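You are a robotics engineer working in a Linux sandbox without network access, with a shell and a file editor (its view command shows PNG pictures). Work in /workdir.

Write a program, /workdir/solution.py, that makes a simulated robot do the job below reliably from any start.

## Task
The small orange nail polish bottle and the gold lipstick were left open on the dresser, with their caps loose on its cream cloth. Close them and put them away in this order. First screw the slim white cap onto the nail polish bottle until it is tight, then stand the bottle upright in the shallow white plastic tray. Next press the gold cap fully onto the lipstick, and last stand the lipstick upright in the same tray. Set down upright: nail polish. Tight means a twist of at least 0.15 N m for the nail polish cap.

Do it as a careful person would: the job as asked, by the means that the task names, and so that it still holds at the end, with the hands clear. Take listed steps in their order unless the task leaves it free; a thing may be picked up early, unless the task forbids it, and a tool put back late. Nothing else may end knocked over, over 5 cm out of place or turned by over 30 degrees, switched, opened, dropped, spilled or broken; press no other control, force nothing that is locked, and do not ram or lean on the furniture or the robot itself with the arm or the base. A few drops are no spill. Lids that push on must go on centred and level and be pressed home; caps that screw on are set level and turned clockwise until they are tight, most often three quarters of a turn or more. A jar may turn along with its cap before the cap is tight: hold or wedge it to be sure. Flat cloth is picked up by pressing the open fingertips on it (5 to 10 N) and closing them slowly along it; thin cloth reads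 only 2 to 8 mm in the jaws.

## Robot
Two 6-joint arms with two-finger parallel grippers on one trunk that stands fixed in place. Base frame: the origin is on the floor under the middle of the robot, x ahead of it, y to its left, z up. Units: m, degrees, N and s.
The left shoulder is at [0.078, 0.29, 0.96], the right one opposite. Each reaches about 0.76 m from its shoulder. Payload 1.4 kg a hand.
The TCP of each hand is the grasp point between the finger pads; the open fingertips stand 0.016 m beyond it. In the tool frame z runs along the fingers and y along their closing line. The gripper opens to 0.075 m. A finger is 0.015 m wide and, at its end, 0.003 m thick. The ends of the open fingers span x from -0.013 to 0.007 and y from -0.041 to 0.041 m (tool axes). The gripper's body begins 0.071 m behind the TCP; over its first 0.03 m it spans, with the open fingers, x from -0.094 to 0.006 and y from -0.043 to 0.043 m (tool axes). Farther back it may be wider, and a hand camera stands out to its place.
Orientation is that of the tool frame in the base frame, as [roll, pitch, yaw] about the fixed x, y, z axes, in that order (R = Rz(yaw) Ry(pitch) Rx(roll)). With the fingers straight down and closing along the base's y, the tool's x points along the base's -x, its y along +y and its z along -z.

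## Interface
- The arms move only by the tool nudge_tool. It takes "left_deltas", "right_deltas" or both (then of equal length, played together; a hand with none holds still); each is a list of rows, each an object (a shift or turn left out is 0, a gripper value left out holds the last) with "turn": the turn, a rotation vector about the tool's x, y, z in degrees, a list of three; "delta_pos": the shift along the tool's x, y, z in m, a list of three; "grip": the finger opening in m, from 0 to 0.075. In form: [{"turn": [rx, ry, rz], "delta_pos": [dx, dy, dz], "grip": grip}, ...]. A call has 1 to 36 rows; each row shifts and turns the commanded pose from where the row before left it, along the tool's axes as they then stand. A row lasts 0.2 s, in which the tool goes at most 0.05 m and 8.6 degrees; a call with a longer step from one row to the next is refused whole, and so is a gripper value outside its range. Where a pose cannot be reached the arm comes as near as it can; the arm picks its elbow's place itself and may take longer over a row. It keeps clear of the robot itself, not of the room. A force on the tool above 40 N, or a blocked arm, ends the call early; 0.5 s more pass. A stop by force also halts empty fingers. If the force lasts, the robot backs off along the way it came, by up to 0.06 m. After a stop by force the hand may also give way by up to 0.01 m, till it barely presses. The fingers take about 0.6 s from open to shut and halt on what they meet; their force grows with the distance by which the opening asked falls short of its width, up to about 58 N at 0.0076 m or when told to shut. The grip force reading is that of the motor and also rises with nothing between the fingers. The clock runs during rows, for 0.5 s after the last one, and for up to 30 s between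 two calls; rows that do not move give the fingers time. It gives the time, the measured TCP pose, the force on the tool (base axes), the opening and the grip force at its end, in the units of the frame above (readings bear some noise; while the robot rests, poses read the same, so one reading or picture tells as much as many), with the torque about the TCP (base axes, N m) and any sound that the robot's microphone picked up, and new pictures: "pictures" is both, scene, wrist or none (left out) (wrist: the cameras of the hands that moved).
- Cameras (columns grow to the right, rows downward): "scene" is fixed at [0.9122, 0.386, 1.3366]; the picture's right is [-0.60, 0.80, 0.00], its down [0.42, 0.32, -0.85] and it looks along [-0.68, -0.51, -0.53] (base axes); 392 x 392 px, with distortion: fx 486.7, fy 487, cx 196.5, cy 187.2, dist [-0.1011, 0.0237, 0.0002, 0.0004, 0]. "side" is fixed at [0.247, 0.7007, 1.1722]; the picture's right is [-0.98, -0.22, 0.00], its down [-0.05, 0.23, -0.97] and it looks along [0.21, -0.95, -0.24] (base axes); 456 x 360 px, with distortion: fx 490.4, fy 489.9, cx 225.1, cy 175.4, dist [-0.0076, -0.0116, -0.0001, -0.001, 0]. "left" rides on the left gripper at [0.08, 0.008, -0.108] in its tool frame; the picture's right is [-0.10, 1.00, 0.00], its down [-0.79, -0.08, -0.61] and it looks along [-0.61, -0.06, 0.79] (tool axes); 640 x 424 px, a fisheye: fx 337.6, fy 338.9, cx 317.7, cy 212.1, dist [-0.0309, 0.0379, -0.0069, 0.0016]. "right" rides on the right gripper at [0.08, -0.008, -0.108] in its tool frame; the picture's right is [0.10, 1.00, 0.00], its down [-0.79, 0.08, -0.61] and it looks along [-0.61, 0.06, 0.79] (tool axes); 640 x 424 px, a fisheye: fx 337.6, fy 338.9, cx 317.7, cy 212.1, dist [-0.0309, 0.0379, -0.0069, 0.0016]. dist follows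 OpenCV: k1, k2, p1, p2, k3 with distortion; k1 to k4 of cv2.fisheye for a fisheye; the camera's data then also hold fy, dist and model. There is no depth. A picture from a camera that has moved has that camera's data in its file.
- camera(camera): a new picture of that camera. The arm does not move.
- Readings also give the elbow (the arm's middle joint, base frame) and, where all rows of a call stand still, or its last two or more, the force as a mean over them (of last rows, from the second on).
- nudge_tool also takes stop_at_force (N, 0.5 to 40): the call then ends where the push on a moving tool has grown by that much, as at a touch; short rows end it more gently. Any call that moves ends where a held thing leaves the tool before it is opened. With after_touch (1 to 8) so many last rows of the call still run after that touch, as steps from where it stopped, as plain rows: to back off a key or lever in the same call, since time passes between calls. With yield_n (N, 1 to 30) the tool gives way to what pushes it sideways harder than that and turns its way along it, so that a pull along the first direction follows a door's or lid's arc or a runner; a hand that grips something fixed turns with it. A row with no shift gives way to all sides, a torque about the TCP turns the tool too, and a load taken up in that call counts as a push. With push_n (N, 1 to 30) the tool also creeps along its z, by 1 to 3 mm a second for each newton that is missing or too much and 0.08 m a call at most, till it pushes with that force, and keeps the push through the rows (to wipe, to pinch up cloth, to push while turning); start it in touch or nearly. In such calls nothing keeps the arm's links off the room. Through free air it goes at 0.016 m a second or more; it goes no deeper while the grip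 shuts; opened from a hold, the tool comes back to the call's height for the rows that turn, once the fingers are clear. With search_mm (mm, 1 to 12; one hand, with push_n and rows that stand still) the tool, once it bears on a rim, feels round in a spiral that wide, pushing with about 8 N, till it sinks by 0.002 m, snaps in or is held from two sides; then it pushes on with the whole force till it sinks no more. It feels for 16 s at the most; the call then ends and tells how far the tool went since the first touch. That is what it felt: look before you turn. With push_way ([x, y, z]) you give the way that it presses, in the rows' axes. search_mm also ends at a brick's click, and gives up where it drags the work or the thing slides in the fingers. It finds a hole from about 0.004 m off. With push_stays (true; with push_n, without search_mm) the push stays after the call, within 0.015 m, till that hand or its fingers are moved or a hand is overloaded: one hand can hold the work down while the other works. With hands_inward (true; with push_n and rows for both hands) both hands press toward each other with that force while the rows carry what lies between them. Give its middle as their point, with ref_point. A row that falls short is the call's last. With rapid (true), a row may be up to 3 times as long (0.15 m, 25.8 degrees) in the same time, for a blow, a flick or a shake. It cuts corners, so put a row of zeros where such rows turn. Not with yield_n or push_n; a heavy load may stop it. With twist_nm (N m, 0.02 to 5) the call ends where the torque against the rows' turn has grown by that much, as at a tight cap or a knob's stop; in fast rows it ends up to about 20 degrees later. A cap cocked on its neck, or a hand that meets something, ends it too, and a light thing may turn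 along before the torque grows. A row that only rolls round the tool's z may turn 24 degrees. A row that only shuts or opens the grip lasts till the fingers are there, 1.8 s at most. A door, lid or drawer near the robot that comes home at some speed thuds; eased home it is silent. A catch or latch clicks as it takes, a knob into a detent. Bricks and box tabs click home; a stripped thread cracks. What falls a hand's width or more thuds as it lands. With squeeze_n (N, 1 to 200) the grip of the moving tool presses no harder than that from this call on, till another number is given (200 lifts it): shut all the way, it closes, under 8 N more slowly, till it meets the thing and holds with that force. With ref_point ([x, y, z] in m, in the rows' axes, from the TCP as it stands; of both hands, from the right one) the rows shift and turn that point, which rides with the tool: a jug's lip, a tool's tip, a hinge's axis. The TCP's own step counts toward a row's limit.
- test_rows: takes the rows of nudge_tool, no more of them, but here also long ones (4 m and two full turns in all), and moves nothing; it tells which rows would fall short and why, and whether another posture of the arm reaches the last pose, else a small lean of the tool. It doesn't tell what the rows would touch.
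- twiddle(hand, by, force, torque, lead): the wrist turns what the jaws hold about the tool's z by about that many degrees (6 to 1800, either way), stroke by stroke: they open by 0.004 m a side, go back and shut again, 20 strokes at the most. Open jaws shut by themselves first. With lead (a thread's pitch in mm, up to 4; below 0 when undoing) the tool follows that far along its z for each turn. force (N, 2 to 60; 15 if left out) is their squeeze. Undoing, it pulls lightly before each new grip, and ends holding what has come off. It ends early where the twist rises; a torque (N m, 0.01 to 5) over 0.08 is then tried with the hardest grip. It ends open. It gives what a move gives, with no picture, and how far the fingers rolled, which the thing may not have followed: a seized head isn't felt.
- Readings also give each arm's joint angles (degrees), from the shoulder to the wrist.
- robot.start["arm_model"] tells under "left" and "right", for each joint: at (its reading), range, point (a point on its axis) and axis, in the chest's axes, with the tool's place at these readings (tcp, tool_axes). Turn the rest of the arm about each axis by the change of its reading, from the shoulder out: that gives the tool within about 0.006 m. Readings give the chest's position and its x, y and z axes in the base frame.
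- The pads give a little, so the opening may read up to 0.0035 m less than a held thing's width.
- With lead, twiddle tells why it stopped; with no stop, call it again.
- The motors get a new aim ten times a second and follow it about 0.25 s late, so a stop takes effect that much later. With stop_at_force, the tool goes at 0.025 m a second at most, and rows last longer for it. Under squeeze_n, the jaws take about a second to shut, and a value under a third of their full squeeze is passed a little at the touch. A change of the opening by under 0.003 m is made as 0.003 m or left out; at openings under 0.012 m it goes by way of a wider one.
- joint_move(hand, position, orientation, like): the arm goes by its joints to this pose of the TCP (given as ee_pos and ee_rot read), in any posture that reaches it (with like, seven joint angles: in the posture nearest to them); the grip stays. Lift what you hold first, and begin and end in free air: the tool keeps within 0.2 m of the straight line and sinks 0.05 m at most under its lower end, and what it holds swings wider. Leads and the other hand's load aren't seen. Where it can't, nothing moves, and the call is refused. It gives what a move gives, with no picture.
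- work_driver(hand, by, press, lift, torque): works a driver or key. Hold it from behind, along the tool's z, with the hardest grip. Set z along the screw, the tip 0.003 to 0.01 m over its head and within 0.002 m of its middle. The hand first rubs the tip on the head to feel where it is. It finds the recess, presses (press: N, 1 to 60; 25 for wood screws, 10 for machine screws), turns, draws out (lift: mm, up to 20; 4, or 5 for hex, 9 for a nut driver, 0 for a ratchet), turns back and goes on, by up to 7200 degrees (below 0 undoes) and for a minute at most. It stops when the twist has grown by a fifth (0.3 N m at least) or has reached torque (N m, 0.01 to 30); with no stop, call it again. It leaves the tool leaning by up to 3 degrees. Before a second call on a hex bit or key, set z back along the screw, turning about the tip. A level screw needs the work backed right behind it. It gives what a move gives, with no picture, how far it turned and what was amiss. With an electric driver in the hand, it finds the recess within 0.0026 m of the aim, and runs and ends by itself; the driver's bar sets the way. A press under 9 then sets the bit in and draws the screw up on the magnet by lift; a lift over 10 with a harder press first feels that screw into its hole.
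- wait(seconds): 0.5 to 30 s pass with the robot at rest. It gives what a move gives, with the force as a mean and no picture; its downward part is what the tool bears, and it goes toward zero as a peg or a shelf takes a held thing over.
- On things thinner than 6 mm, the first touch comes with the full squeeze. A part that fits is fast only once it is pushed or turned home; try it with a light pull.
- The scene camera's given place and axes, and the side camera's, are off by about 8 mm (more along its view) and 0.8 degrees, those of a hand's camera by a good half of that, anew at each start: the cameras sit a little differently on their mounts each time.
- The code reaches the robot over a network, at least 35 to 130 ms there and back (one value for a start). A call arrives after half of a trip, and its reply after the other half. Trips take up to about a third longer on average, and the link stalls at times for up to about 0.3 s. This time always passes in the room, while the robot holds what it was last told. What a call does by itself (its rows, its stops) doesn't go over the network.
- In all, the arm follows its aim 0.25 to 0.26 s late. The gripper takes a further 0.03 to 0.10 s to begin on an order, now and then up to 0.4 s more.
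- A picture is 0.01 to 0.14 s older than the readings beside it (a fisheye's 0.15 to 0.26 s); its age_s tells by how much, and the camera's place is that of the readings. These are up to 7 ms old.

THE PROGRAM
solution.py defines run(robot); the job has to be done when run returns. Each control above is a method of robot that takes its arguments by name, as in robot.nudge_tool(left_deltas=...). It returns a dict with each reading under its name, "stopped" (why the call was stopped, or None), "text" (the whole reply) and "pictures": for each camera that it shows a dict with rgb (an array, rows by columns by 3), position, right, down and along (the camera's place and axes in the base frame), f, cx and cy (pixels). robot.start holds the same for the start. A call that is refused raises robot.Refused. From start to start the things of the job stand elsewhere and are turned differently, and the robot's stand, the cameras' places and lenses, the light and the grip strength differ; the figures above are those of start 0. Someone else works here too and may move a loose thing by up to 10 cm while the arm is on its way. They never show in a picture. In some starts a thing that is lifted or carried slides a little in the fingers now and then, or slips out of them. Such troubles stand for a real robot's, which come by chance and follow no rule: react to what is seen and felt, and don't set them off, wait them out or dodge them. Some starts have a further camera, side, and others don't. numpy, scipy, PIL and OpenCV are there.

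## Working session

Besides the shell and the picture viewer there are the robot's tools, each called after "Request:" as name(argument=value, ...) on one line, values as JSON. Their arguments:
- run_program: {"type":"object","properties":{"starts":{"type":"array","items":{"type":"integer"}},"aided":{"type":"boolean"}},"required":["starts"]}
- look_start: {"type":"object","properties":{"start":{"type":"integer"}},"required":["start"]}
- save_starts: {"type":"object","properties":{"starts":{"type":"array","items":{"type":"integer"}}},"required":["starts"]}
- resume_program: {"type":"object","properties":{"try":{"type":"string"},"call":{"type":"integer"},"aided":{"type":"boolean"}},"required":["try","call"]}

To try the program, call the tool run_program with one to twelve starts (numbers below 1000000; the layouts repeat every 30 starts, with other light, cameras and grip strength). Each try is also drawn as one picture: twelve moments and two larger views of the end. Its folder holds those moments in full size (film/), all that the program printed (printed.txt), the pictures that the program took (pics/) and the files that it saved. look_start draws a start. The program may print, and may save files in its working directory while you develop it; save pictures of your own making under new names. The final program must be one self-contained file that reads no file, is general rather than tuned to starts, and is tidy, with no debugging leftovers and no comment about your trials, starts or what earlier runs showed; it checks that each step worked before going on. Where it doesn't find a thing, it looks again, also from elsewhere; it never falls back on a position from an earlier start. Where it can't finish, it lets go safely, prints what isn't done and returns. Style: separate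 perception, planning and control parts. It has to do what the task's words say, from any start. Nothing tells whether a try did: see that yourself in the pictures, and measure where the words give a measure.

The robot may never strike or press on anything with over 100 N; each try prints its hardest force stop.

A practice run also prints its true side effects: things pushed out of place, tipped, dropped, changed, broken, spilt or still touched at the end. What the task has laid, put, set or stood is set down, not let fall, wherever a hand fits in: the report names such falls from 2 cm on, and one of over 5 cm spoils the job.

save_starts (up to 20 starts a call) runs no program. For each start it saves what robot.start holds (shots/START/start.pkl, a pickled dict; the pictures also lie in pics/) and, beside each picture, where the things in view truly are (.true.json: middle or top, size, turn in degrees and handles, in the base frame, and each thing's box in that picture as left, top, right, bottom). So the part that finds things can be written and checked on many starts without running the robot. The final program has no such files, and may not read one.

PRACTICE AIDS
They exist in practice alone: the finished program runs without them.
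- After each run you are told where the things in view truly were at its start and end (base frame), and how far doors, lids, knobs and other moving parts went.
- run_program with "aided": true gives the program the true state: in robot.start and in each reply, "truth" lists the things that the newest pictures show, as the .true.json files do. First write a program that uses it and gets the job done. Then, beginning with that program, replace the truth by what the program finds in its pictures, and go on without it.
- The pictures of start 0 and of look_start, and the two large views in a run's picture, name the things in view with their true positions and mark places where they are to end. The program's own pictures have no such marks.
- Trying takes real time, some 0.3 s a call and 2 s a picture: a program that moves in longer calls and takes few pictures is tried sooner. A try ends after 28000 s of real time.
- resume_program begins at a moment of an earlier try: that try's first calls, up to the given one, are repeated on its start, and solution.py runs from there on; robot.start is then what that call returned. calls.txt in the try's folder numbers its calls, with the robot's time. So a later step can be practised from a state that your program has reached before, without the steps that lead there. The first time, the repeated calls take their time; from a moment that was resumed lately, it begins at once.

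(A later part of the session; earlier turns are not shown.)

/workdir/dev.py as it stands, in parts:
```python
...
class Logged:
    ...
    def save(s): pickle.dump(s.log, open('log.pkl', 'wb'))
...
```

```bash
cd /workdir; ls runs/045_start282/pics | grep png | head -60 | tr '\n' ' '; echo; echo; ls runs/045_start280/pics | grep png | tr '\n' ' '; echo; cat src/3_finding.py
```

```text
000_left.png 000_right.png 000_scene.png 000_side.png 004_left.png 006_left.png 009_left.png 011_left.png 014_right.png 017_left.png 021_left.png 023_left.png 029_left.png 033_right.png 036_left.png 037_left.png 038_right.png 040_left.png 041_right.png 047_left.png 048_right.png 051_right.png 052_left.png 058_right.png 061_right.png 065_right.png 068_right.png 075_left.png 076_right.png 083_left.png 084_right.png 087_right.png 093_left.png 094_right.png 099_right.png 102_right.png 104_right.png 108_left.png 111_left.png 113_left.png 116_left.png 118_left.png 121_left.png 125_right.png 127_right.png 129_right.png 136_right.png 139_right.png 141_right.png 145_left.png 147_left.png 149_left.png 152_left.png 154_left.png 156_left.png 160_right.png 162_right.png 164_right.png 171_right.png 173_right.png 

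000_left.png 000_right.png 000_scene.png 000_side.png 004_left.png 006_left.png 009_left.png 011_left.png 014_right.png 017_left.png 021_left.png 024_left.png 027_left.png 031_right.png 033_left.png 034_left.png 035_right.png 038_left.png 039_right.png 050_left.png 051_right.png 054_left.png 055_right.png 060_left.png 061_right.png 065_right.png 066_left.png 071_right.png 074_right.png 077_right.png 079_right.png 085_left.png 086_right.png 090_left.png 091_right.png 112_left.png 113_right.png 131_left.png 132_right.png 149_left.png 150_right.png 166_left.png 167_right.png 170_left.png 171_right.png 185_left.png 186_right.png 188_right.png 195_left.png 196_right.png 200_right.png 202_right.png 205_right.png 210_right.png 216_left.png 217_right.png 220_left.png 221_right.png 250_right.png 253_right.png 256_right.png 262_right.png 265_right.png 266_left.png 269_left.png 271_right.png 272_left.png 278_right.png 279_left.png 283_left.png 285_left.png 289_left.png 292_left.png 295_right.png 297_left.png 298_left.png 299_right.png 301_left.png 302_right.png 307_left.png 308_right.png 311_left.png 312_right.png 314_left.png 315_right.png 325_left.png 327_right.png 329_left.png 330_right.png 336_left.png 337_right.png 338_right.png 339_left.png 340_right.png 341_left.png 
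# =============================================================================
# Perception: finding the things, the tray and the dresser's front edge
# =============================================================================

def grid(frame, half, step):
    """Points of a square in a frame's x-y plane; x grows along the rows."""
    x, y = np.meshgrid(*[np.arange(-round(half / step), round(half / step) + 1) * step] * 2)
    return place(frame, np.stack([x, y, 0 * x], axis=-1))


def rough_match(view, name, solid, middles, axis):
    """A quick measure of how well a picture shows a thing at each of many places."""
    paint, pixels = paint_image(view, name), view.project(middles)
    likely = view.shows(pixels) & (sample(paint, pixels) > 0.35)
    middles = middles[likely][:, None]
    rays = unit(middles - view.eye)
    levels = np.linspace(0.1, 0.92, 7) * solid.height
    spine, radii = middles + (levels[:, None] - solid.height / 2) * axis, solid.radius_at(levels)[:, None]
    aside, ends = unit(np.cross(rays, axis)), np.array([[-1.0], [1.0]])
    away = np.cross(axis, aside) * np.sign(-rays @ axis)[..., None]
    rims = middles + ends * (solid.height / 2 * axis + solid.profile[[1, -2], :1] * away)
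    steps, pale = [], []
    for edge, outward in ((spine + radii * aside, aside), (spine - radii * aside, -aside),
                          (rims, ends * np.cross(aside, rays))):
        pixels = view.project(np.array([edge - 3 * MM * outward, edge + 3 * MM * outward]))
        steps.append(paint_step(name, *sample(paint, pixels)).mean(axis=1))
        pale.append(sample(view.paints["pale"], pixels).min(axis=0).mean(axis=1))
    scores = np.zeros(likely.shape, np.float32)
    scores[likely] = 0.7 * np.minimum(steps[0], steps[1]) + 0.3 * steps[2]
    if solid.paint == "white":
        scores[likely] *= ramp(np.mean(pale, axis=0), 0.65, 0.95)
    if solid is SOLIDS[LIPSTICK]:
        scores[likely] *= ramp(sample(view.paints["pink"], view.project(spine[:, -2:])).max(axis=1), 0.1, 0.5)
    return scores


def fine_match(view, parts, known):
    """How well a view shows a thing and its cap, given as (name, pose) pairs, as far as they are not much hidden."""
    doubt, least_share = 3, 0.75
    if len(parts) > 1:
        doubt, least_share = (3 * MM * view.focal[0] / np.linalg.norm(parts[0][1][:3, 3] - view.eye)) ** 2, 0.3
    matches, shift = [], 0
    for name, where in parts:
        outline, share = solid_outline(view, name, where, known + [part for part in parts if part[0] != name], 2 * MM)
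        if share <= least_share:
            break
        outline.pixels += shift
        shift, match = best_shift(outline, name, doubt * np.eye(2))
        matches.append(match)
    return matches


def search(views, name, riders, near, half, axes, known):
    """The pose at which several views show a thing best, resting on a level square, and how well.

    riders and known list (name, pose) pairs: of its cap in its own frame, and of the things that it is not to be
    taken for. In a single view, whose tilt may be some degrees off, the thing's size tells how far away it is.
    """
    solid, peaks = CAPPED_LIPSTICK if name == LIPSTICK and riders else SOLIDS[name], []
    bodies = [place(there, SOLIDS[other].corners(1 * MM)) for other, there in known if other in SOLIDS]
    frees, floor = [1 - view.cover(bodies) for view in views], grid(pose(near), half, 3 * MM)
    for axis in axes:
        middles = floor + UP * (axis[2] * solid.height / 2 + np.hypot(*axis[:2]) * solid.radius)
        scores = [rough_match(view, name, solid, middles, axis) * sample(free, view.project(middles))
                  for view, free in zip(views, frees)]
        total = sum(cv2.dilate(score, np.ones((3, 3))) for score in scores) + 0.2 * sum(scores)
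        tops = (total == cv2.dilate(total, np.ones((9, 9)))) & (total > 0.3)
        peaks += [(middle, axis) for middle in middles[tops][np.argsort(-total[tops])[:1 if axis[:2].any() else 8]]]
    best, eye = (None, 0), views[-1].eye
    for peak, axis in peaks:
        for middle in eye + np.outer(1.07 ** np.arange(-4, 5) if len(views) == 1 else 1, peak - eye):
            where = pose(middle - axis * solid.height / 2, axes_along(axis) @ rotation(UP * azimuth_of(axis)))
            parts = [(name, where)] + [(rider, where @ seat) for rider, seat in riders]
            around = grid(pose(middle), 4 * MM, 2 * MM)
            scores = [matches + ([] if riders else [rough_match(view, name, solid, around, axis).max()])
                      for view in views if (matches := fine_match(view, parts, known))]
            if sum(len(pair) == 2 for pair in scores) >= min(2, len(views)):
                best = max(best, (where, np.concatenate(scores).mean()), key=itemgetter(1))
    return best


def is_reversed(views, lipstick):
    """Whether the closed lipstick lies the other way round than this pose has it; its cap is the paler gold."""
    paler = 0
    for view in views:
        ends = [view.project(CAPPED_LIPSTICK.near_side(lipstick, view.eye, heights))
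                for heights in np.linspace([4, 50], [22, 68], 7).T * MM]
        gold = sample(view.paints["gold"], np.array(ends))
        red, _, blue = (sample(view.rgb, np.array(ends)) * gold[..., None]).sum(axis=1).T + 1
        paler += gold.sum(axis=1).min() * np.diff(np.log(blue / red))[0]
    return paler < 0


def tilted_axes(tilts):
    """Directions all round, about ten degrees apart, at these angles (degrees) from the upright."""
    return [UP * np.cos(tilt) + heading(azimuth) * np.sin(tilt) for tilt in np.array(tilts) * DEG
            for azimuth in np.linspace(0, 2 * np.pi, max(1, round(36 * np.sin(tilt))), endpoint=False)]


def rolled(image, rows, columns):
    """The image with each pixel replaced by the one so many rows and columns on."""
    return np.roll(image, (-rows, -columns), (0, 1))


def from_above(view, frame, half, step):
    """A square of a plane as a view shows it; the layers are brightness (log), paleness and whether it is seen."""
    pixels = view.project(grid(frame, half, step))
    light = np.log(sample(view.rgb, pixels).sum(axis=-1) + 30)
    return np.dstack([light, sample(view.paints["pale"], pixels), view.shows(pixels, 8)]).astype(np.float32)


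def turned_layers(image, degrees):
    size = len(image)
    return cv2.split(cv2.warpAffine(image, cv2.getRotationMatrix2D((size // 2, size // 2), degrees, 1), (size, size)))


def find_tray(views, near, reach, turn=90):
    """The tray's pose, within reach and so many degrees' turn of the pose near, and how well its bright rim shows."""
    step, half, centre, best = 2 * MM, reach + 0.105, shifted(near, UP * Tray.HEIGHT), (None, 0)
    images = [from_above(view, centre, half, step) for view in views]
    allowed = np.linalg.norm(grid(pose(), half, step), axis=-1) < reach
    length, width = np.round(Tray.HALF / step).astype(int)
    for yaw in np.arange(-turn, turn + 1, 2.5):
        layers, score = [turned_layers(image, yaw) for image in images], 1
        count = sum(shown for _, _, shown in layers) + 0.1
        for down, right in ((1, 0), (-1, 0), (0, 1), (0, -1)):
            rim = 0.03
            for light, pale, shown in layers:
                drop = light - 0.7 * rolled(light, 2 * down, 2 * right) - 0.3 * rolled(light, -2 * down, -2 * right)
                rim += shown * cv2.dilate(pale * ramp(drop, 0.02, 0.15), np.ones((3, 1) if down else (1, 3)))
            side = (2 * length - 7, 1) if down else (1, 2 * width - 7)
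            score *= rolled(cv2.blur(rim / count, side, borderType=cv2.BORDER_CONSTANT), down * width, right * length)
        paleness = (sum(pale * shown for _, pale, shown in layers) + 0.1) / count
        floor = cv2.blur(paleness, (2 * length - 3, 2 * width - 3))
        score = cv2.blur(np.maximum(score, 0) ** 0.25 * floor, (3, 3)) * allowed
        if score.max() > best[1]:
            y, x = (np.array(np.unravel_index(score.argmax(), score.shape)) - len(score) // 2) * step
            best = centre @ pose(axes=rotation(UP * yaw * DEG)) @ pose([x, y, -Tray.HEIGHT]), score.max()
    return best


def find_hem(views, near):
    """A frame on the cloth's hem that faces the robot (x points onto the cloth), and how well the hem shows."""
    step, half, best = 3 * MM, 0.3, (None, 0)
    images = [from_above(view, pose(near), half, step) for view in views]
    for azimuth in azimuth_of(near) / DEG + np.arange(-75, 76):
        drops, count = 0, 0.1
        for light, pale, shown in (turned_layers(image, azimuth) for image in images):
            both = shown[:, 6:] * shown[:, :-6]
            drops, count = drops + both * pale[:, 6:] * ramp(light[:, 6:] - light[:, :-6], 0.1, 0.8), count + both
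        hem = np.convolve((drops / count)[45:-45, :len(count) // 2].mean(axis=0), np.ones(5) / 5, "same")
        if hem.max() > best[1]:
            best = pose(near, rotation(UP * azimuth * DEG)) @ pose([(hem.argmax() + 3) * step - half, 0, 0]), hem.max()
    return best


class Eyes:
    """Takes pictures with the hands' cameras and keeps the tracker up to date."""

    WORKSPACE = np.array([0.5, -0.03, 0.0]), 0.35
    WOOD_RIM = 0.025
    FOUND, FOUND_ORANGE = 0.74, 0.6

    def __init__(self, robot, tracker):
        self.robot, self.tracker, self.views = robot, tracker, []
        self.missed, self.lost = dict.fromkeys(SOLIDS, 2), set()

    def look(self, side, names=tuple(SOLIDS), backdrop=None):
        """Take a picture and follow the named things in it; return those that were seen where expected."""
        tracker = self.tracker
        view = tracker.view(side, self.robot.camera(camera=side)["pictures"][side])
        if backdrop:
            view.fade_backdrop(backdrop)
        self.views = [old for old in self.views[-3:] if np.linalg.norm(old.eye - view.eye) > 0.03] + [view]
        matches = tracker.follow(view, [name for name in tracker.solids if name in names and not self.is_lost(name)])
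        for name, match in matches.items():
            self.missed[name] = 0 if tracker.is_seen(name, match) else self.missed[name] + 1
        return [name for name in matches if not self.missed[name]]

    def is_lost(self, name):
        return name in self.lost or self.tracker.carrier(name) in self.lost

    def last_views(self, count=4):
        return [self.tracker.review(view) for view in self.views[-count:-1]] + self.views[-1:]

    def shows(self, name, where, height):
        """Whether the last view shows the paint of a thing at this pose, at some height of its near side."""
        view, solid = self.views[-1], SOLIDS[name]
        return sample(view.paints[solid.paint], view.project(solid.near_side(where, view.eye, [height]))).max() > 0.6

    def shows_neck(self):
        return self.shows(BOTTLE, self.tracker[BOTTLE], SOLIDS[BOTTLE].height - 1 * MM)

    def find_missed(self):
        """Search the last views for the things that were missed.

        The faint white cap may be missed once. A cap waits for its base, which is easier to tell.
        """
        for name in SOLIDS:
            if name in BASES and self.missed[BASES[name]]:
                continue
            if self.missed[name] > (name == WHITE_CAP) and self.tracker.things.get(name, [TABLE])[0] == TABLE:
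                self.find(name)

    def whereabouts(self, name, half):
        """The middle and half the side of the square of the dresser top in which a thing can be."""
        near, half = (self.tracker[name][:3, 3], half) if name in self.tracker.things else self.WORKSPACE
        return np.r_[near[:2], self.tracker.table_height], half

    def seek(self, name, fallen=False):
        """Where the last views show a thing, or None; it takes several for the faint white cap or a fallen thing."""
        tracker, several = self.tracker, fallen or name == WHITE_CAP
        views, load = self.last_views(3 if several else 1), tracker.load(name)
        if several and len(views) < 2:
            return None
        known = [(other, tracker[other]) for other in tracker.things
                 if other not in (FRONT, name, *load) and not self.missed.get(other) and not self.is_lost(other)]
        riders = [(cap, inverse(tracker[name]) @ tracker[cap]) for cap in load]
        tilts = [0, 90, 65, 45, 25][:1 if not fallen else 2 if name == WHITE_CAP else None]
        where, score = search(views, name, riders, *self.whereabouts(name, 0.18), tilted_axes(tilts), known)
        if score <= (self.FOUND_ORANGE if several and name == BOTTLE else self.FOUND):
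            return None
        if name == LIPSTICK and riders and not is_upright(where) and is_reversed(views, where):
            return where @ offset([0, 0, CAPPED_LIPSTICK.height, 0, np.pi, 0])
        return where

    def find(self, name, fallen=False):
        """Search the last views for a thing and follow it from there; tell whether it was found."""
        tracker, view, where = self.tracker, self.views[-1], self.seek(name, fallen)
        if where is None:
            return False
        if is_upright(where):
            doubt = 5 if fallen or name == WHITE_CAP else 12
            tracker.sight(name, view.side, where, spread(doubt, doubt, doubt, 0.1, 0.1, 0.1))
            tracker.ground(name)
        else:
            tracker.sight(name, view.side, where, spread(4, 5, 5, 10, 3 + 20 * where[2, 2], 0.1))
        tracker.follow(view, [name, *tracker.load(name)])
        self.missed[name] = 0
        self.lost.discard(name)
        return True

    def note(self, landmark, where):
        self.tracker.sight(landmark, self.views[-1].side, where, spread(1, 1, 1, 0.1, 0.1, 0.1))
        return True

    def find_tray(self):
        """Search the last views for the tray; tell whether it was found."""
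        near, half = self.whereabouts(TRAY, 0.22)
        where, score = find_tray(self.last_views(), pose(near), half - 0.105)
        return score > 0.52 and self.note(TRAY, where)

    def sees_tray(self):
        """Whether the last view shows the tray about where it is expected, and not better elsewhere."""
        where, score = find_tray(self.views[-1:], self.tracker[TRAY], 0.014, 5)
        rival = find_tray(self.views[-1:], self.tracker[TRAY], 0.11, 30)[1]
        return score > max(0.42, rival - 0.07) and self.note(TRAY, where)

    def find_front(self):
        """Search the last views for the cloth's hem, which runs along the dresser's front edge."""
        near = np.mean([self.tracker[name][:3, 3] for name in self.tracker.solids], axis=0)
        where, score = find_hem(self.last_views(), near)
        if score > 0.4:
            self.note(FRONT, where @ pose([-self.WOOD_RIM, 0, 0]))
```

View /workdir/runs/045_start282/film.png

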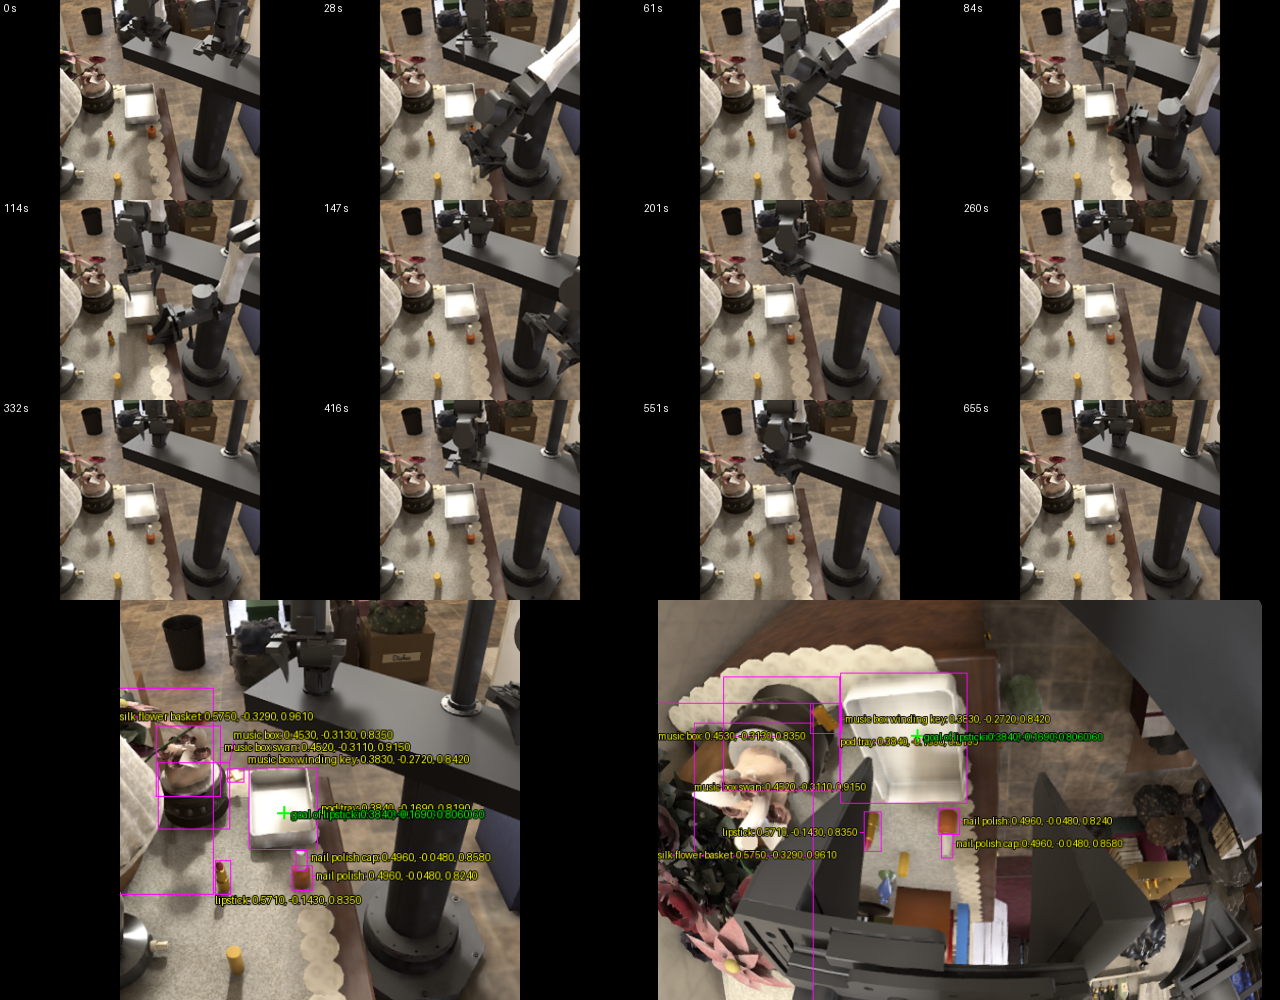

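```bash
cd /workdir && python3 - <<'E'
from PIL import Image
def m(fs,out,cols=2):
    im=Image.new("RGB",(640*cols,424*((len(fs)+cols-1)//cols)))
    for i,f in enumerate(fs): im.paste(Image.open(f).convert("RGB"),(640*(i%cols),424*(i//cols)))
    im.save(out)
m([f"runs/045_start282/pics/{n}.png" for n in ("068_right","075_left","076_right","087_right")],"pics/f282.png")
m([f"runs/045_start280/pics/{n}.png" for n in ("090_left","091_right","149_left","150_right","170_left","171_right")],"pics/f280.png")
E
sed -n 75,160p runs/045_start280/calls.txt | awk '{printf "%s:%s:%s ", $1,$2,substr($4,1,3)}'; cat src/2_tracker.py
```

```text
75:130.0:nud 76:131.2:nud 77:132.4:nud 78:133.8:nud 79:135.0:nud 80:136.2:nud 81:137.4:nud 82:138.6:nud 83:140.0:nud 84:141.4:nud 85:143.0:nud 86:144.6:nud 87:146.2:nud 88:147.8:nud 89:148.8:nud 90:149.8:nud 91:153.8:nud 92:153.9:cam 93:154.3:cam 94:156.6:nud 95:157.8:nud 96:159.0:nud 97:160.9:nud 98:162.3:nud 99:163.9:nud 100:165.5:nud 101:166.9:nud 102:168.3:nud 103:169.7:nud 104:171.3:nud 105:172.3:nud 106:173.3:nud 107:177.1:nud 108:177.2:cam 109:177.5:cam 110:179.2:nud 111:180.4:nud 112:181.6:nud 113:183.1:nud 114:184.7:nud 115:186.1:nud 116:187.7:nud 117:189.1:nud 118:190.5:nud 119:191.9:nud 120:193.3:nud 121:194.3:nud 122:195.3:nud 123:199.1:nud 124:199.2:cam 125:199.5:cam 126:201.6:nud 127:202.8:nud 128:204.0:nud 129:205.6:nud 130:206.6:nud 131:208.4:nud 132:211.4:nud 133:212.8:nud 134:213.6:nud 135:215.2:nud 136:217.1:nud 137:219.9:nud 138:222.6:nud 139:222.6:cam 140:223.0:cam 141:226.1:nud 142:227.3:nud 143:227.4:cam 144:227.7:cam 145:229.8:nud 146:231.0:nud 147:232.2:nud 148:233.6:nud 149:235.0:nud 150:236.6:nud 151:239.8:nud 152:241.0:nud 153:241.8:nud 154:243.2:nud 155:248.8:nud 156:248.9:cam 157:249.2:cam 158:254.2:nud 159:254.3:cam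 160:256.0:nud # =============================================================================
# Perception: where the hands and the things truly are
# =============================================================================

def spread(*millimetres_and_degrees):
    return np.array(millimetres_and_degrees) * ([MM] * 3 + [DEG] * 3)


class Tracker:
    """An iterated Kalman filter over the arms' errors and the things' poses.

    Each arm has offsets of its joints, an offset of its camera's mount and
    some play that changes as it moves. Each thing has a pose on a carrier:
    the dresser top, a hand or another thing. The measurements are edges of
    the things and of the fingers in the hands' pictures.
    """

    JOINT_OFFSETS = np.array([0.6, 2, 2, 3.5, 2, 3]) * DEG
    MOUNT = spread(4, 4, 4, 0.3, 0.3, 0.3)
    PLAY = spread(1.5, 1.5, 1.5, 0.25, 0.25, 0.25)
    STANDING = spread(20, 20, 0.2, 0.1, 0.1, 0.1)
    CREEP = spread(0.1, 0.1, 0.05, 0.02, 0.02, 0)
    HELD_CREEP = spread(0.3, 0.3, 0.3, 0.5, 0.5, 0)
    SHARED_EDGE_NOISE = np.array([0.3, 0.3, 0.5])
    SEEN, SEEN_IN_HAND = 0.42, 0.33

    def __init__(self, start):
        self.arms, self.blocks, sigmas = {side: Arm(start, side) for side in (LEFT, RIGHT)}, {}, []
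        for key, sigma in ([((side, "joints"), self.JOINT_OFFSETS) for side in self.arms]
                           + [((side, "mount"), self.MOUNT) for side in self.arms]
                           + [((side, "play"), self.PLAY) for side in self.arms]
                           + [(TABLE, [0.05])] + [(name, self.STANDING) for name in (*SOLIDS, TRAY, FRONT)]):
            self.blocks[key] = slice(len(sigmas), len(sigmas) + len(sigma))
            sigmas += list(sigma)
        self.state, self.covariance = np.zeros(len(sigmas)), np.diag(np.square(sigmas))
        self.state[self.blocks[TABLE]] = 0.8
        self.things, self.joints, self.openings, self.tints = {}, {}, {}, {}
        self.mounts = {side: inverse(read_pose(start, side)) @ View(start["pictures"][side], side).pose
                       for side in self.arms}
        self.read(start)

    def read(self, reply):
        """Take over the arms' readings; the play changes as the arms move."""
        for side, arm in self.arms.items():
            rough = np.array(reply[side + "_joint angles"])[Arm.JOINTS] * DEG
            q = arm.solve(read_pose(reply, side), rough)[0]
            travel = np.abs(q - self.joints.get(side, q)).max()
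            keep = np.exp(-travel / (40 * DEG) - 0.02 * (travel > 0.1 * DEG))
            block = self.blocks[side, "play"]
            self.state[block] *= keep
            self.covariance[block] *= keep
            self.covariance[:, block] *= keep
            self.loosen((side, "play"), self.PLAY * np.sqrt(1 - keep ** 2))
            self.joints[side], self.openings[side] = q, reply[side + "_width"]

    def loosen(self, key, sigma):
        block = self.blocks[key]
        self.covariance[block, block] += np.diag(np.square(sigma))

    def put(self, name, carrier, where, sigma):
        """Note that a thing is at about this pose and rides on that carrier."""
        block = self.blocks[name]
        self.things[name] = carrier, inverse(self.poses()[carrier]) @ where
        self.state[block] = self.covariance[block] = self.covariance[:, block] = 0
        self.loosen(name, sigma)

    def hand_over(self, name, carrier, sigma):
        """Note that a thing now rides on another carrier, and may have moved by about sigma."""
        block, slopes, where = self.blocks[name], self.slopes(), self[name]
        twists = (slopes[name] - slopes[carrier]).T
        change = np.eye(len(self.state))
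        change[block] = np.c_[(twists[:, :3] + np.cross(twists[:, 3:], where[:3, 3])) @ where[:3, :3],
                              twists[:, 3:] @ where[:3, :3]].T
        self.covariance = change @ self.covariance @ change.T
        self.things[name], self.state[block] = (carrier, inverse(self[carrier]) @ where), 0
        self.loosen(name, sigma)

    def seat(self, name, carrier, height, sigma):
        """Note that a thing has come to rest upright on a carrier, at this height on it."""
        self.hand_over(name, carrier, sigma)
        self.things[name] = carrier, pose([*self.things[name][1][:2, 3], height])
        known = np.arange(len(self.state))[self.blocks[name]][2:]
        self.covariance[known] = self.covariance[:, known] = 0
        self.covariance[known, known] = np.square(self.STANDING[2:])

    def insist(self, name, rows, misses):
        """Update the filter with the knowledge that some lengths are nil; rows tell how they go with a thing's pose."""
        slopes = np.zeros((len(rows), len(self.state)))
        slopes[:, self.blocks[name]] = rows
        doubt = slopes @ self.covariance @ slopes.T + np.eye(len(rows)) * (0.3 * MM) ** 2
        gain = self.covariance @ slopes.T @ np.linalg.inv(doubt)
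        self.state -= gain @ misses
        self.covariance -= gain @ slopes @ self.covariance

    def sight(self, name, side, where, sigma):
        """Note a pose on the dresser such that it shares later corrections of the camera that saw it."""
        self.put(name, side, where, sigma)
        self.hand_over(name, TABLE, np.zeros(6))

    def is_over_tray(self, point, margin=0.0):
        return TRAY in self.things and Tray.beyond_wall(place(inverse(self[TRAY]), point)) < margin

    def floor_at(self, point):
        """The height of the cloth, or of the tray's floor, under a point."""
        return self.table_height + Tray.FLOOR * self.is_over_tray(point)

    def ground(self, name):
        """Note that a thing that has just been sighted stands upright on the floor under it."""
        height = self.floor_at(self.middle(name)) - self.table_height
        self.insist(name, np.eye(6)[2:3], self.things[name][1][2:3, 3] - height)
        self.seat(name, TABLE, height, np.zeros(6))

    def pinch(self, name, side):
        """Note that a hand has shut on a thing, whose axis is thus midway between the pads."""
        self.hand_over(name, side, spread(1, 1, 1.5, 1.5, 1.5, 0.1))
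        block, seat = self.blocks[name], self.things[name][1]
        closing, points = seat[1, :3], np.outer([0.25, 0.75], UP * SOLIDS[name].height)
        for motion in (np.r_[closing, 0, 0, 0] * 5 * MM, np.r_[0, 0, 0, np.cross(UP, closing)] * closing[2]):
            self.covariance[block, block] += np.outer(motion, motion)
        self.insist(name, np.c_[[closing, closing], np.cross(points, closing)], place(seat, points)[:, 1])

    @property
    def solids(self):
        return [name for name in SOLIDS if name in self.things]

    def carrier(self, name):
        return self.things[name][0]

    def load(self, carrier):
        """The things that ride on a carrier, and those that ride on them."""
        riders = [name for name in self.solids if self.carrier(name) == carrier]
        return riders + [name for rider in riders for name in self.load(rider)]

    def poses(self, state=None):
        """The true poses of the dresser top, the tools, their cameras and the known things."""
        state = self.state if state is None else state
        out = {TABLE: pose(UP * state[self.blocks[TABLE]])}
        for side, arm in self.arms.items():
            joints, mount, play = (state[self.blocks[side, part]] for part in ("joints", "mount", "play"))
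            out[side] = arm.forward(self.joints[side] + joints) @ offset(play)
            out[side, "camera"] = out[side] @ self.mounts[side] @ offset(mount)
        for name in sorted(self.things, key=lambda n: self.things[n][0] in SOLIDS):
            carrier, seat = self.things[name]
            out[name] = out[carrier] @ seat @ offset(state[self.blocks[name]])
        return out

    def __getitem__(self, key):
        return self.poses()[key]

    def middle(self, name):
        return place(self[name], UP * SOLIDS[name].height / 2)

    @property
    def table_height(self):
        return self.state[self.blocks[TABLE]][0]

    def joints_for(self, side, goal, near=None, margin=2 * DEG):
        """The joint readings at which the tool is truly at goal, or nearest to it, and by how much they miss it."""
        offsets, play = (self.state[self.blocks[side, part]] for part in ("joints", "play"))
        near = self.joints[side] if near is None else near
        return self.arms[side].solve(goal @ inverse(offset(play)), near, margin, offsets)

    def tool_at(self, side, joints):
        """Where the tool truly is at these joint readings."""
        offsets, play = (self.state[self.blocks[side, part]] for part in ("joints", "play"))
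        return self.arms[side].forward(joints + offsets) @ offset(play)

    def slopes(self):
        """For each pose, its twist about the base's origin per unit of each state variable."""
        backs = {key: inverse(p) for key, p in self.poses().items()}
        slopes = {key: np.zeros((6, len(self.state))) for key in backs}
        for i, nudge in enumerate(np.eye(len(self.state)) * 1e-6):
            for key, p in self.poses(self.state + nudge).items():
                m = p @ backs[key]
                slopes[key][:, i] = np.r_[m[:3, 3], m[2, 1], m[0, 2], m[1, 0]] / 1e-6
        return slopes

    def view(self, side, picture):
        """Take in a picture; the fingers' edges in it tell how the camera sits on the hand."""
        first = side not in self.tints
        view = View(picture, side, self.tints.get(side))
        self.tints[side], view.joints = view.tint, self.joints[side]
        if first:
            shift = finger_shift(view, self.aim(view)[side], self.openings[side])
            self.state[self.blocks[side, "mount"]][:3] += shift @ self.mounts[side][:3, :3]
        self.fit(view, [side], (4, 3, 2, 2) if first else (2, 2), self.state)
        return view

    def aim(self, view):
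        """Give a view the best known pose of its camera; return all poses."""
        poses, side = self.poses(), view.side
        view.pose = poses[side, "camera"]
        other = view.cover(hand_corners(poses[OTHER[side]], self.openings[OTHER[side]]))
        view.hidden = finger_mask(view, poses[side], self.openings[side]) + cv2.dilate(other, np.ones((5, 5)))
        return poses

    def review(self, view):
        """Give an older view the pose that its camera had, by what is now known of the arm."""
        joints, mount = (self.state[self.blocks[view.side, part]] for part in ("joints", "mount"))
        view.pose = self.arms[view.side].forward(view.joints + joints) @ self.mounts[view.side] @ offset(mount)
        return view

    def outline(self, view, name, poses, step=1.2 * MM):
        others = [(other, poses[other]) for other in self.things if other not in (name, FRONT)]
        return solid_outline(view, name, poses[name], others, step)

    def measure(self, view, key, poses, reach):
        """The outline of a hand's fingers or of a thing, its distances from the picture's edges, and their weights."""
        if key in self.arms:
            outline = finger_outline(view, poses[key], self.openings[key])
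            distances, clear = outline.edges(reach, 1.0, 20)
        else:
            outline = self.outline(view, key, poses)[0]
            distances, clear = outline.edges(reach, 0.4, 6)
            clear *= ramp(outline.beside(paint_image(view, key), -3), 0.05, 0.3)
        weights = np.diag(clear / (1 + (4 * distances / reach) ** 2))
        shared = np.c_[outline.across, np.ones(len(clear))]
        ties = np.linalg.inv(shared.T @ weights @ shared + np.diag(self.SHARED_EDGE_NOISE ** -2))
        return outline, distances, weights - weights @ shared @ ties @ shared.T @ weights

    def fit(self, view, keys, reaches, guess):
        """Update the filter with the edges of these hands or things, starting from a guess of the state."""
        prior, slopes, information = self.state.copy(), self.slopes(), scaled_inverse(self.covariance)
        self.state = guess.copy()
        for reach in reaches:
            poses, total, pull = self.aim(view), information.copy(), information @ (prior - self.state)
            for key in keys:
                outline, distances, weights = self.measure(view, key, poses, reach)
                rows = outline.rows() @ (slopes[key] - slopes[view.side, "camera"])
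                total += rows.T @ weights @ rows
                pull += rows.T @ weights @ distances
            self.covariance = scaled_inverse(total)
            self.state += self.covariance @ pull
        self.aim(view)

    def is_seen(self, name, match):
        """Whether an outline matches well enough; the fingers shade and hide much of a held thing."""
        return match > (self.SEEN_IN_HAND if self.carrier(name) in self.arms else self.SEEN)

    def spot(self, view, names):
        """Find the things' outlines one by one, each near where the ones before let it be expected.

        Returns the state that this suggests and how well each thing matched; hidden ones are left out.
        """
        prior, covariance, slopes, matches = self.state.copy(), self.covariance, self.slopes(), {}
        for name in [n for n in SOLIDS if n in names]:
            outline, share = self.outline(view, name, self.aim(view), 2 * MM)
            if share > 0.3:
                across = outline.across
                rows = outline.rows() @ (slopes[name] - slopes[view.side, "camera"])
                rows = np.linalg.solve(across.T @ across + 0.1 * np.eye(2), across.T @ rows)
                doubt = rows @ covariance @ rows.T + np.eye(2)
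                shift, matches[name] = best_shift(outline, name, doubt + np.eye(2))
                if self.is_seen(name, matches[name]):
                    gain = covariance @ rows.T @ np.linalg.inv(doubt)
                    self.state, covariance = self.state + gain @ shift, covariance - gain @ rows @ covariance
        guess, self.state = self.state, prior
        return guess, matches

    def check_grip(self, view, name):
        """Allow for a slide or turn of a held thing between the pads, if that fits the view clearly better."""
        covariance, match = self.covariance.copy(), self.spot(view, [name])[1].get(name, 1)
        seat, block = inverse(self[self.carrier(name)]) @ self[name], self.blocks[name]
        closing, grip = seat[1, :3], inverse(seat)[:3, 3]
        for motion in (np.r_[UP, 0, 0, 0] * 8 * MM, np.r_[np.cross(closing, UP), 0, 0, 0] * 3 * MM,
                       np.r_[np.cross(grip, closing), closing] * 5 * DEG):
            self.covariance[block, block] += np.outer(motion, motion)
        if self.spot(view, [name])[1].get(name, 0) < max(match + 0.15, 0.5):
            self.covariance = covariance

    def shows_slides(self, view, name):
        """Whether a view can tell a slide: not of the faint cap from afar, nor of gold on gold."""
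        if name == GOLD_CAP:
            return np.linalg.norm(self.middle(GOLD_CAP) - self.middle(LIPSTICK)) > 0.05
        return name != WHITE_CAP or self.carrier(name) == view.side

    def follow(self, view, names):
        """Follow the named things in a view; return how well each was seen, unless it was hidden."""
        for name in names:
            held = self.carrier(name) in self.arms
            self.loosen(name, self.HELD_CREEP if held else self.CREEP)
            if held and self.shows_slides(view, name):
                self.check_grip(view, name)
        guess, matches = self.spot(view, names)
        self.fit(view, [name for name in matches if self.is_seen(name, matches[name])], (4, 4, 3, 2, 2), guess)
        return matches


def scaled_inverse(matrix):
    scale = np.outer(*[np.diag(matrix) ** -0.5] * 2)
    return np.linalg.inv(matrix * scale) * scale


def read_pose(reply, side):
    axes = Rotation.from_euler("xyz", reply[side + "_ee_rot"], degrees=True).as_matrix()
    return pose(reply[side + "_ee_pos"], axes)
```

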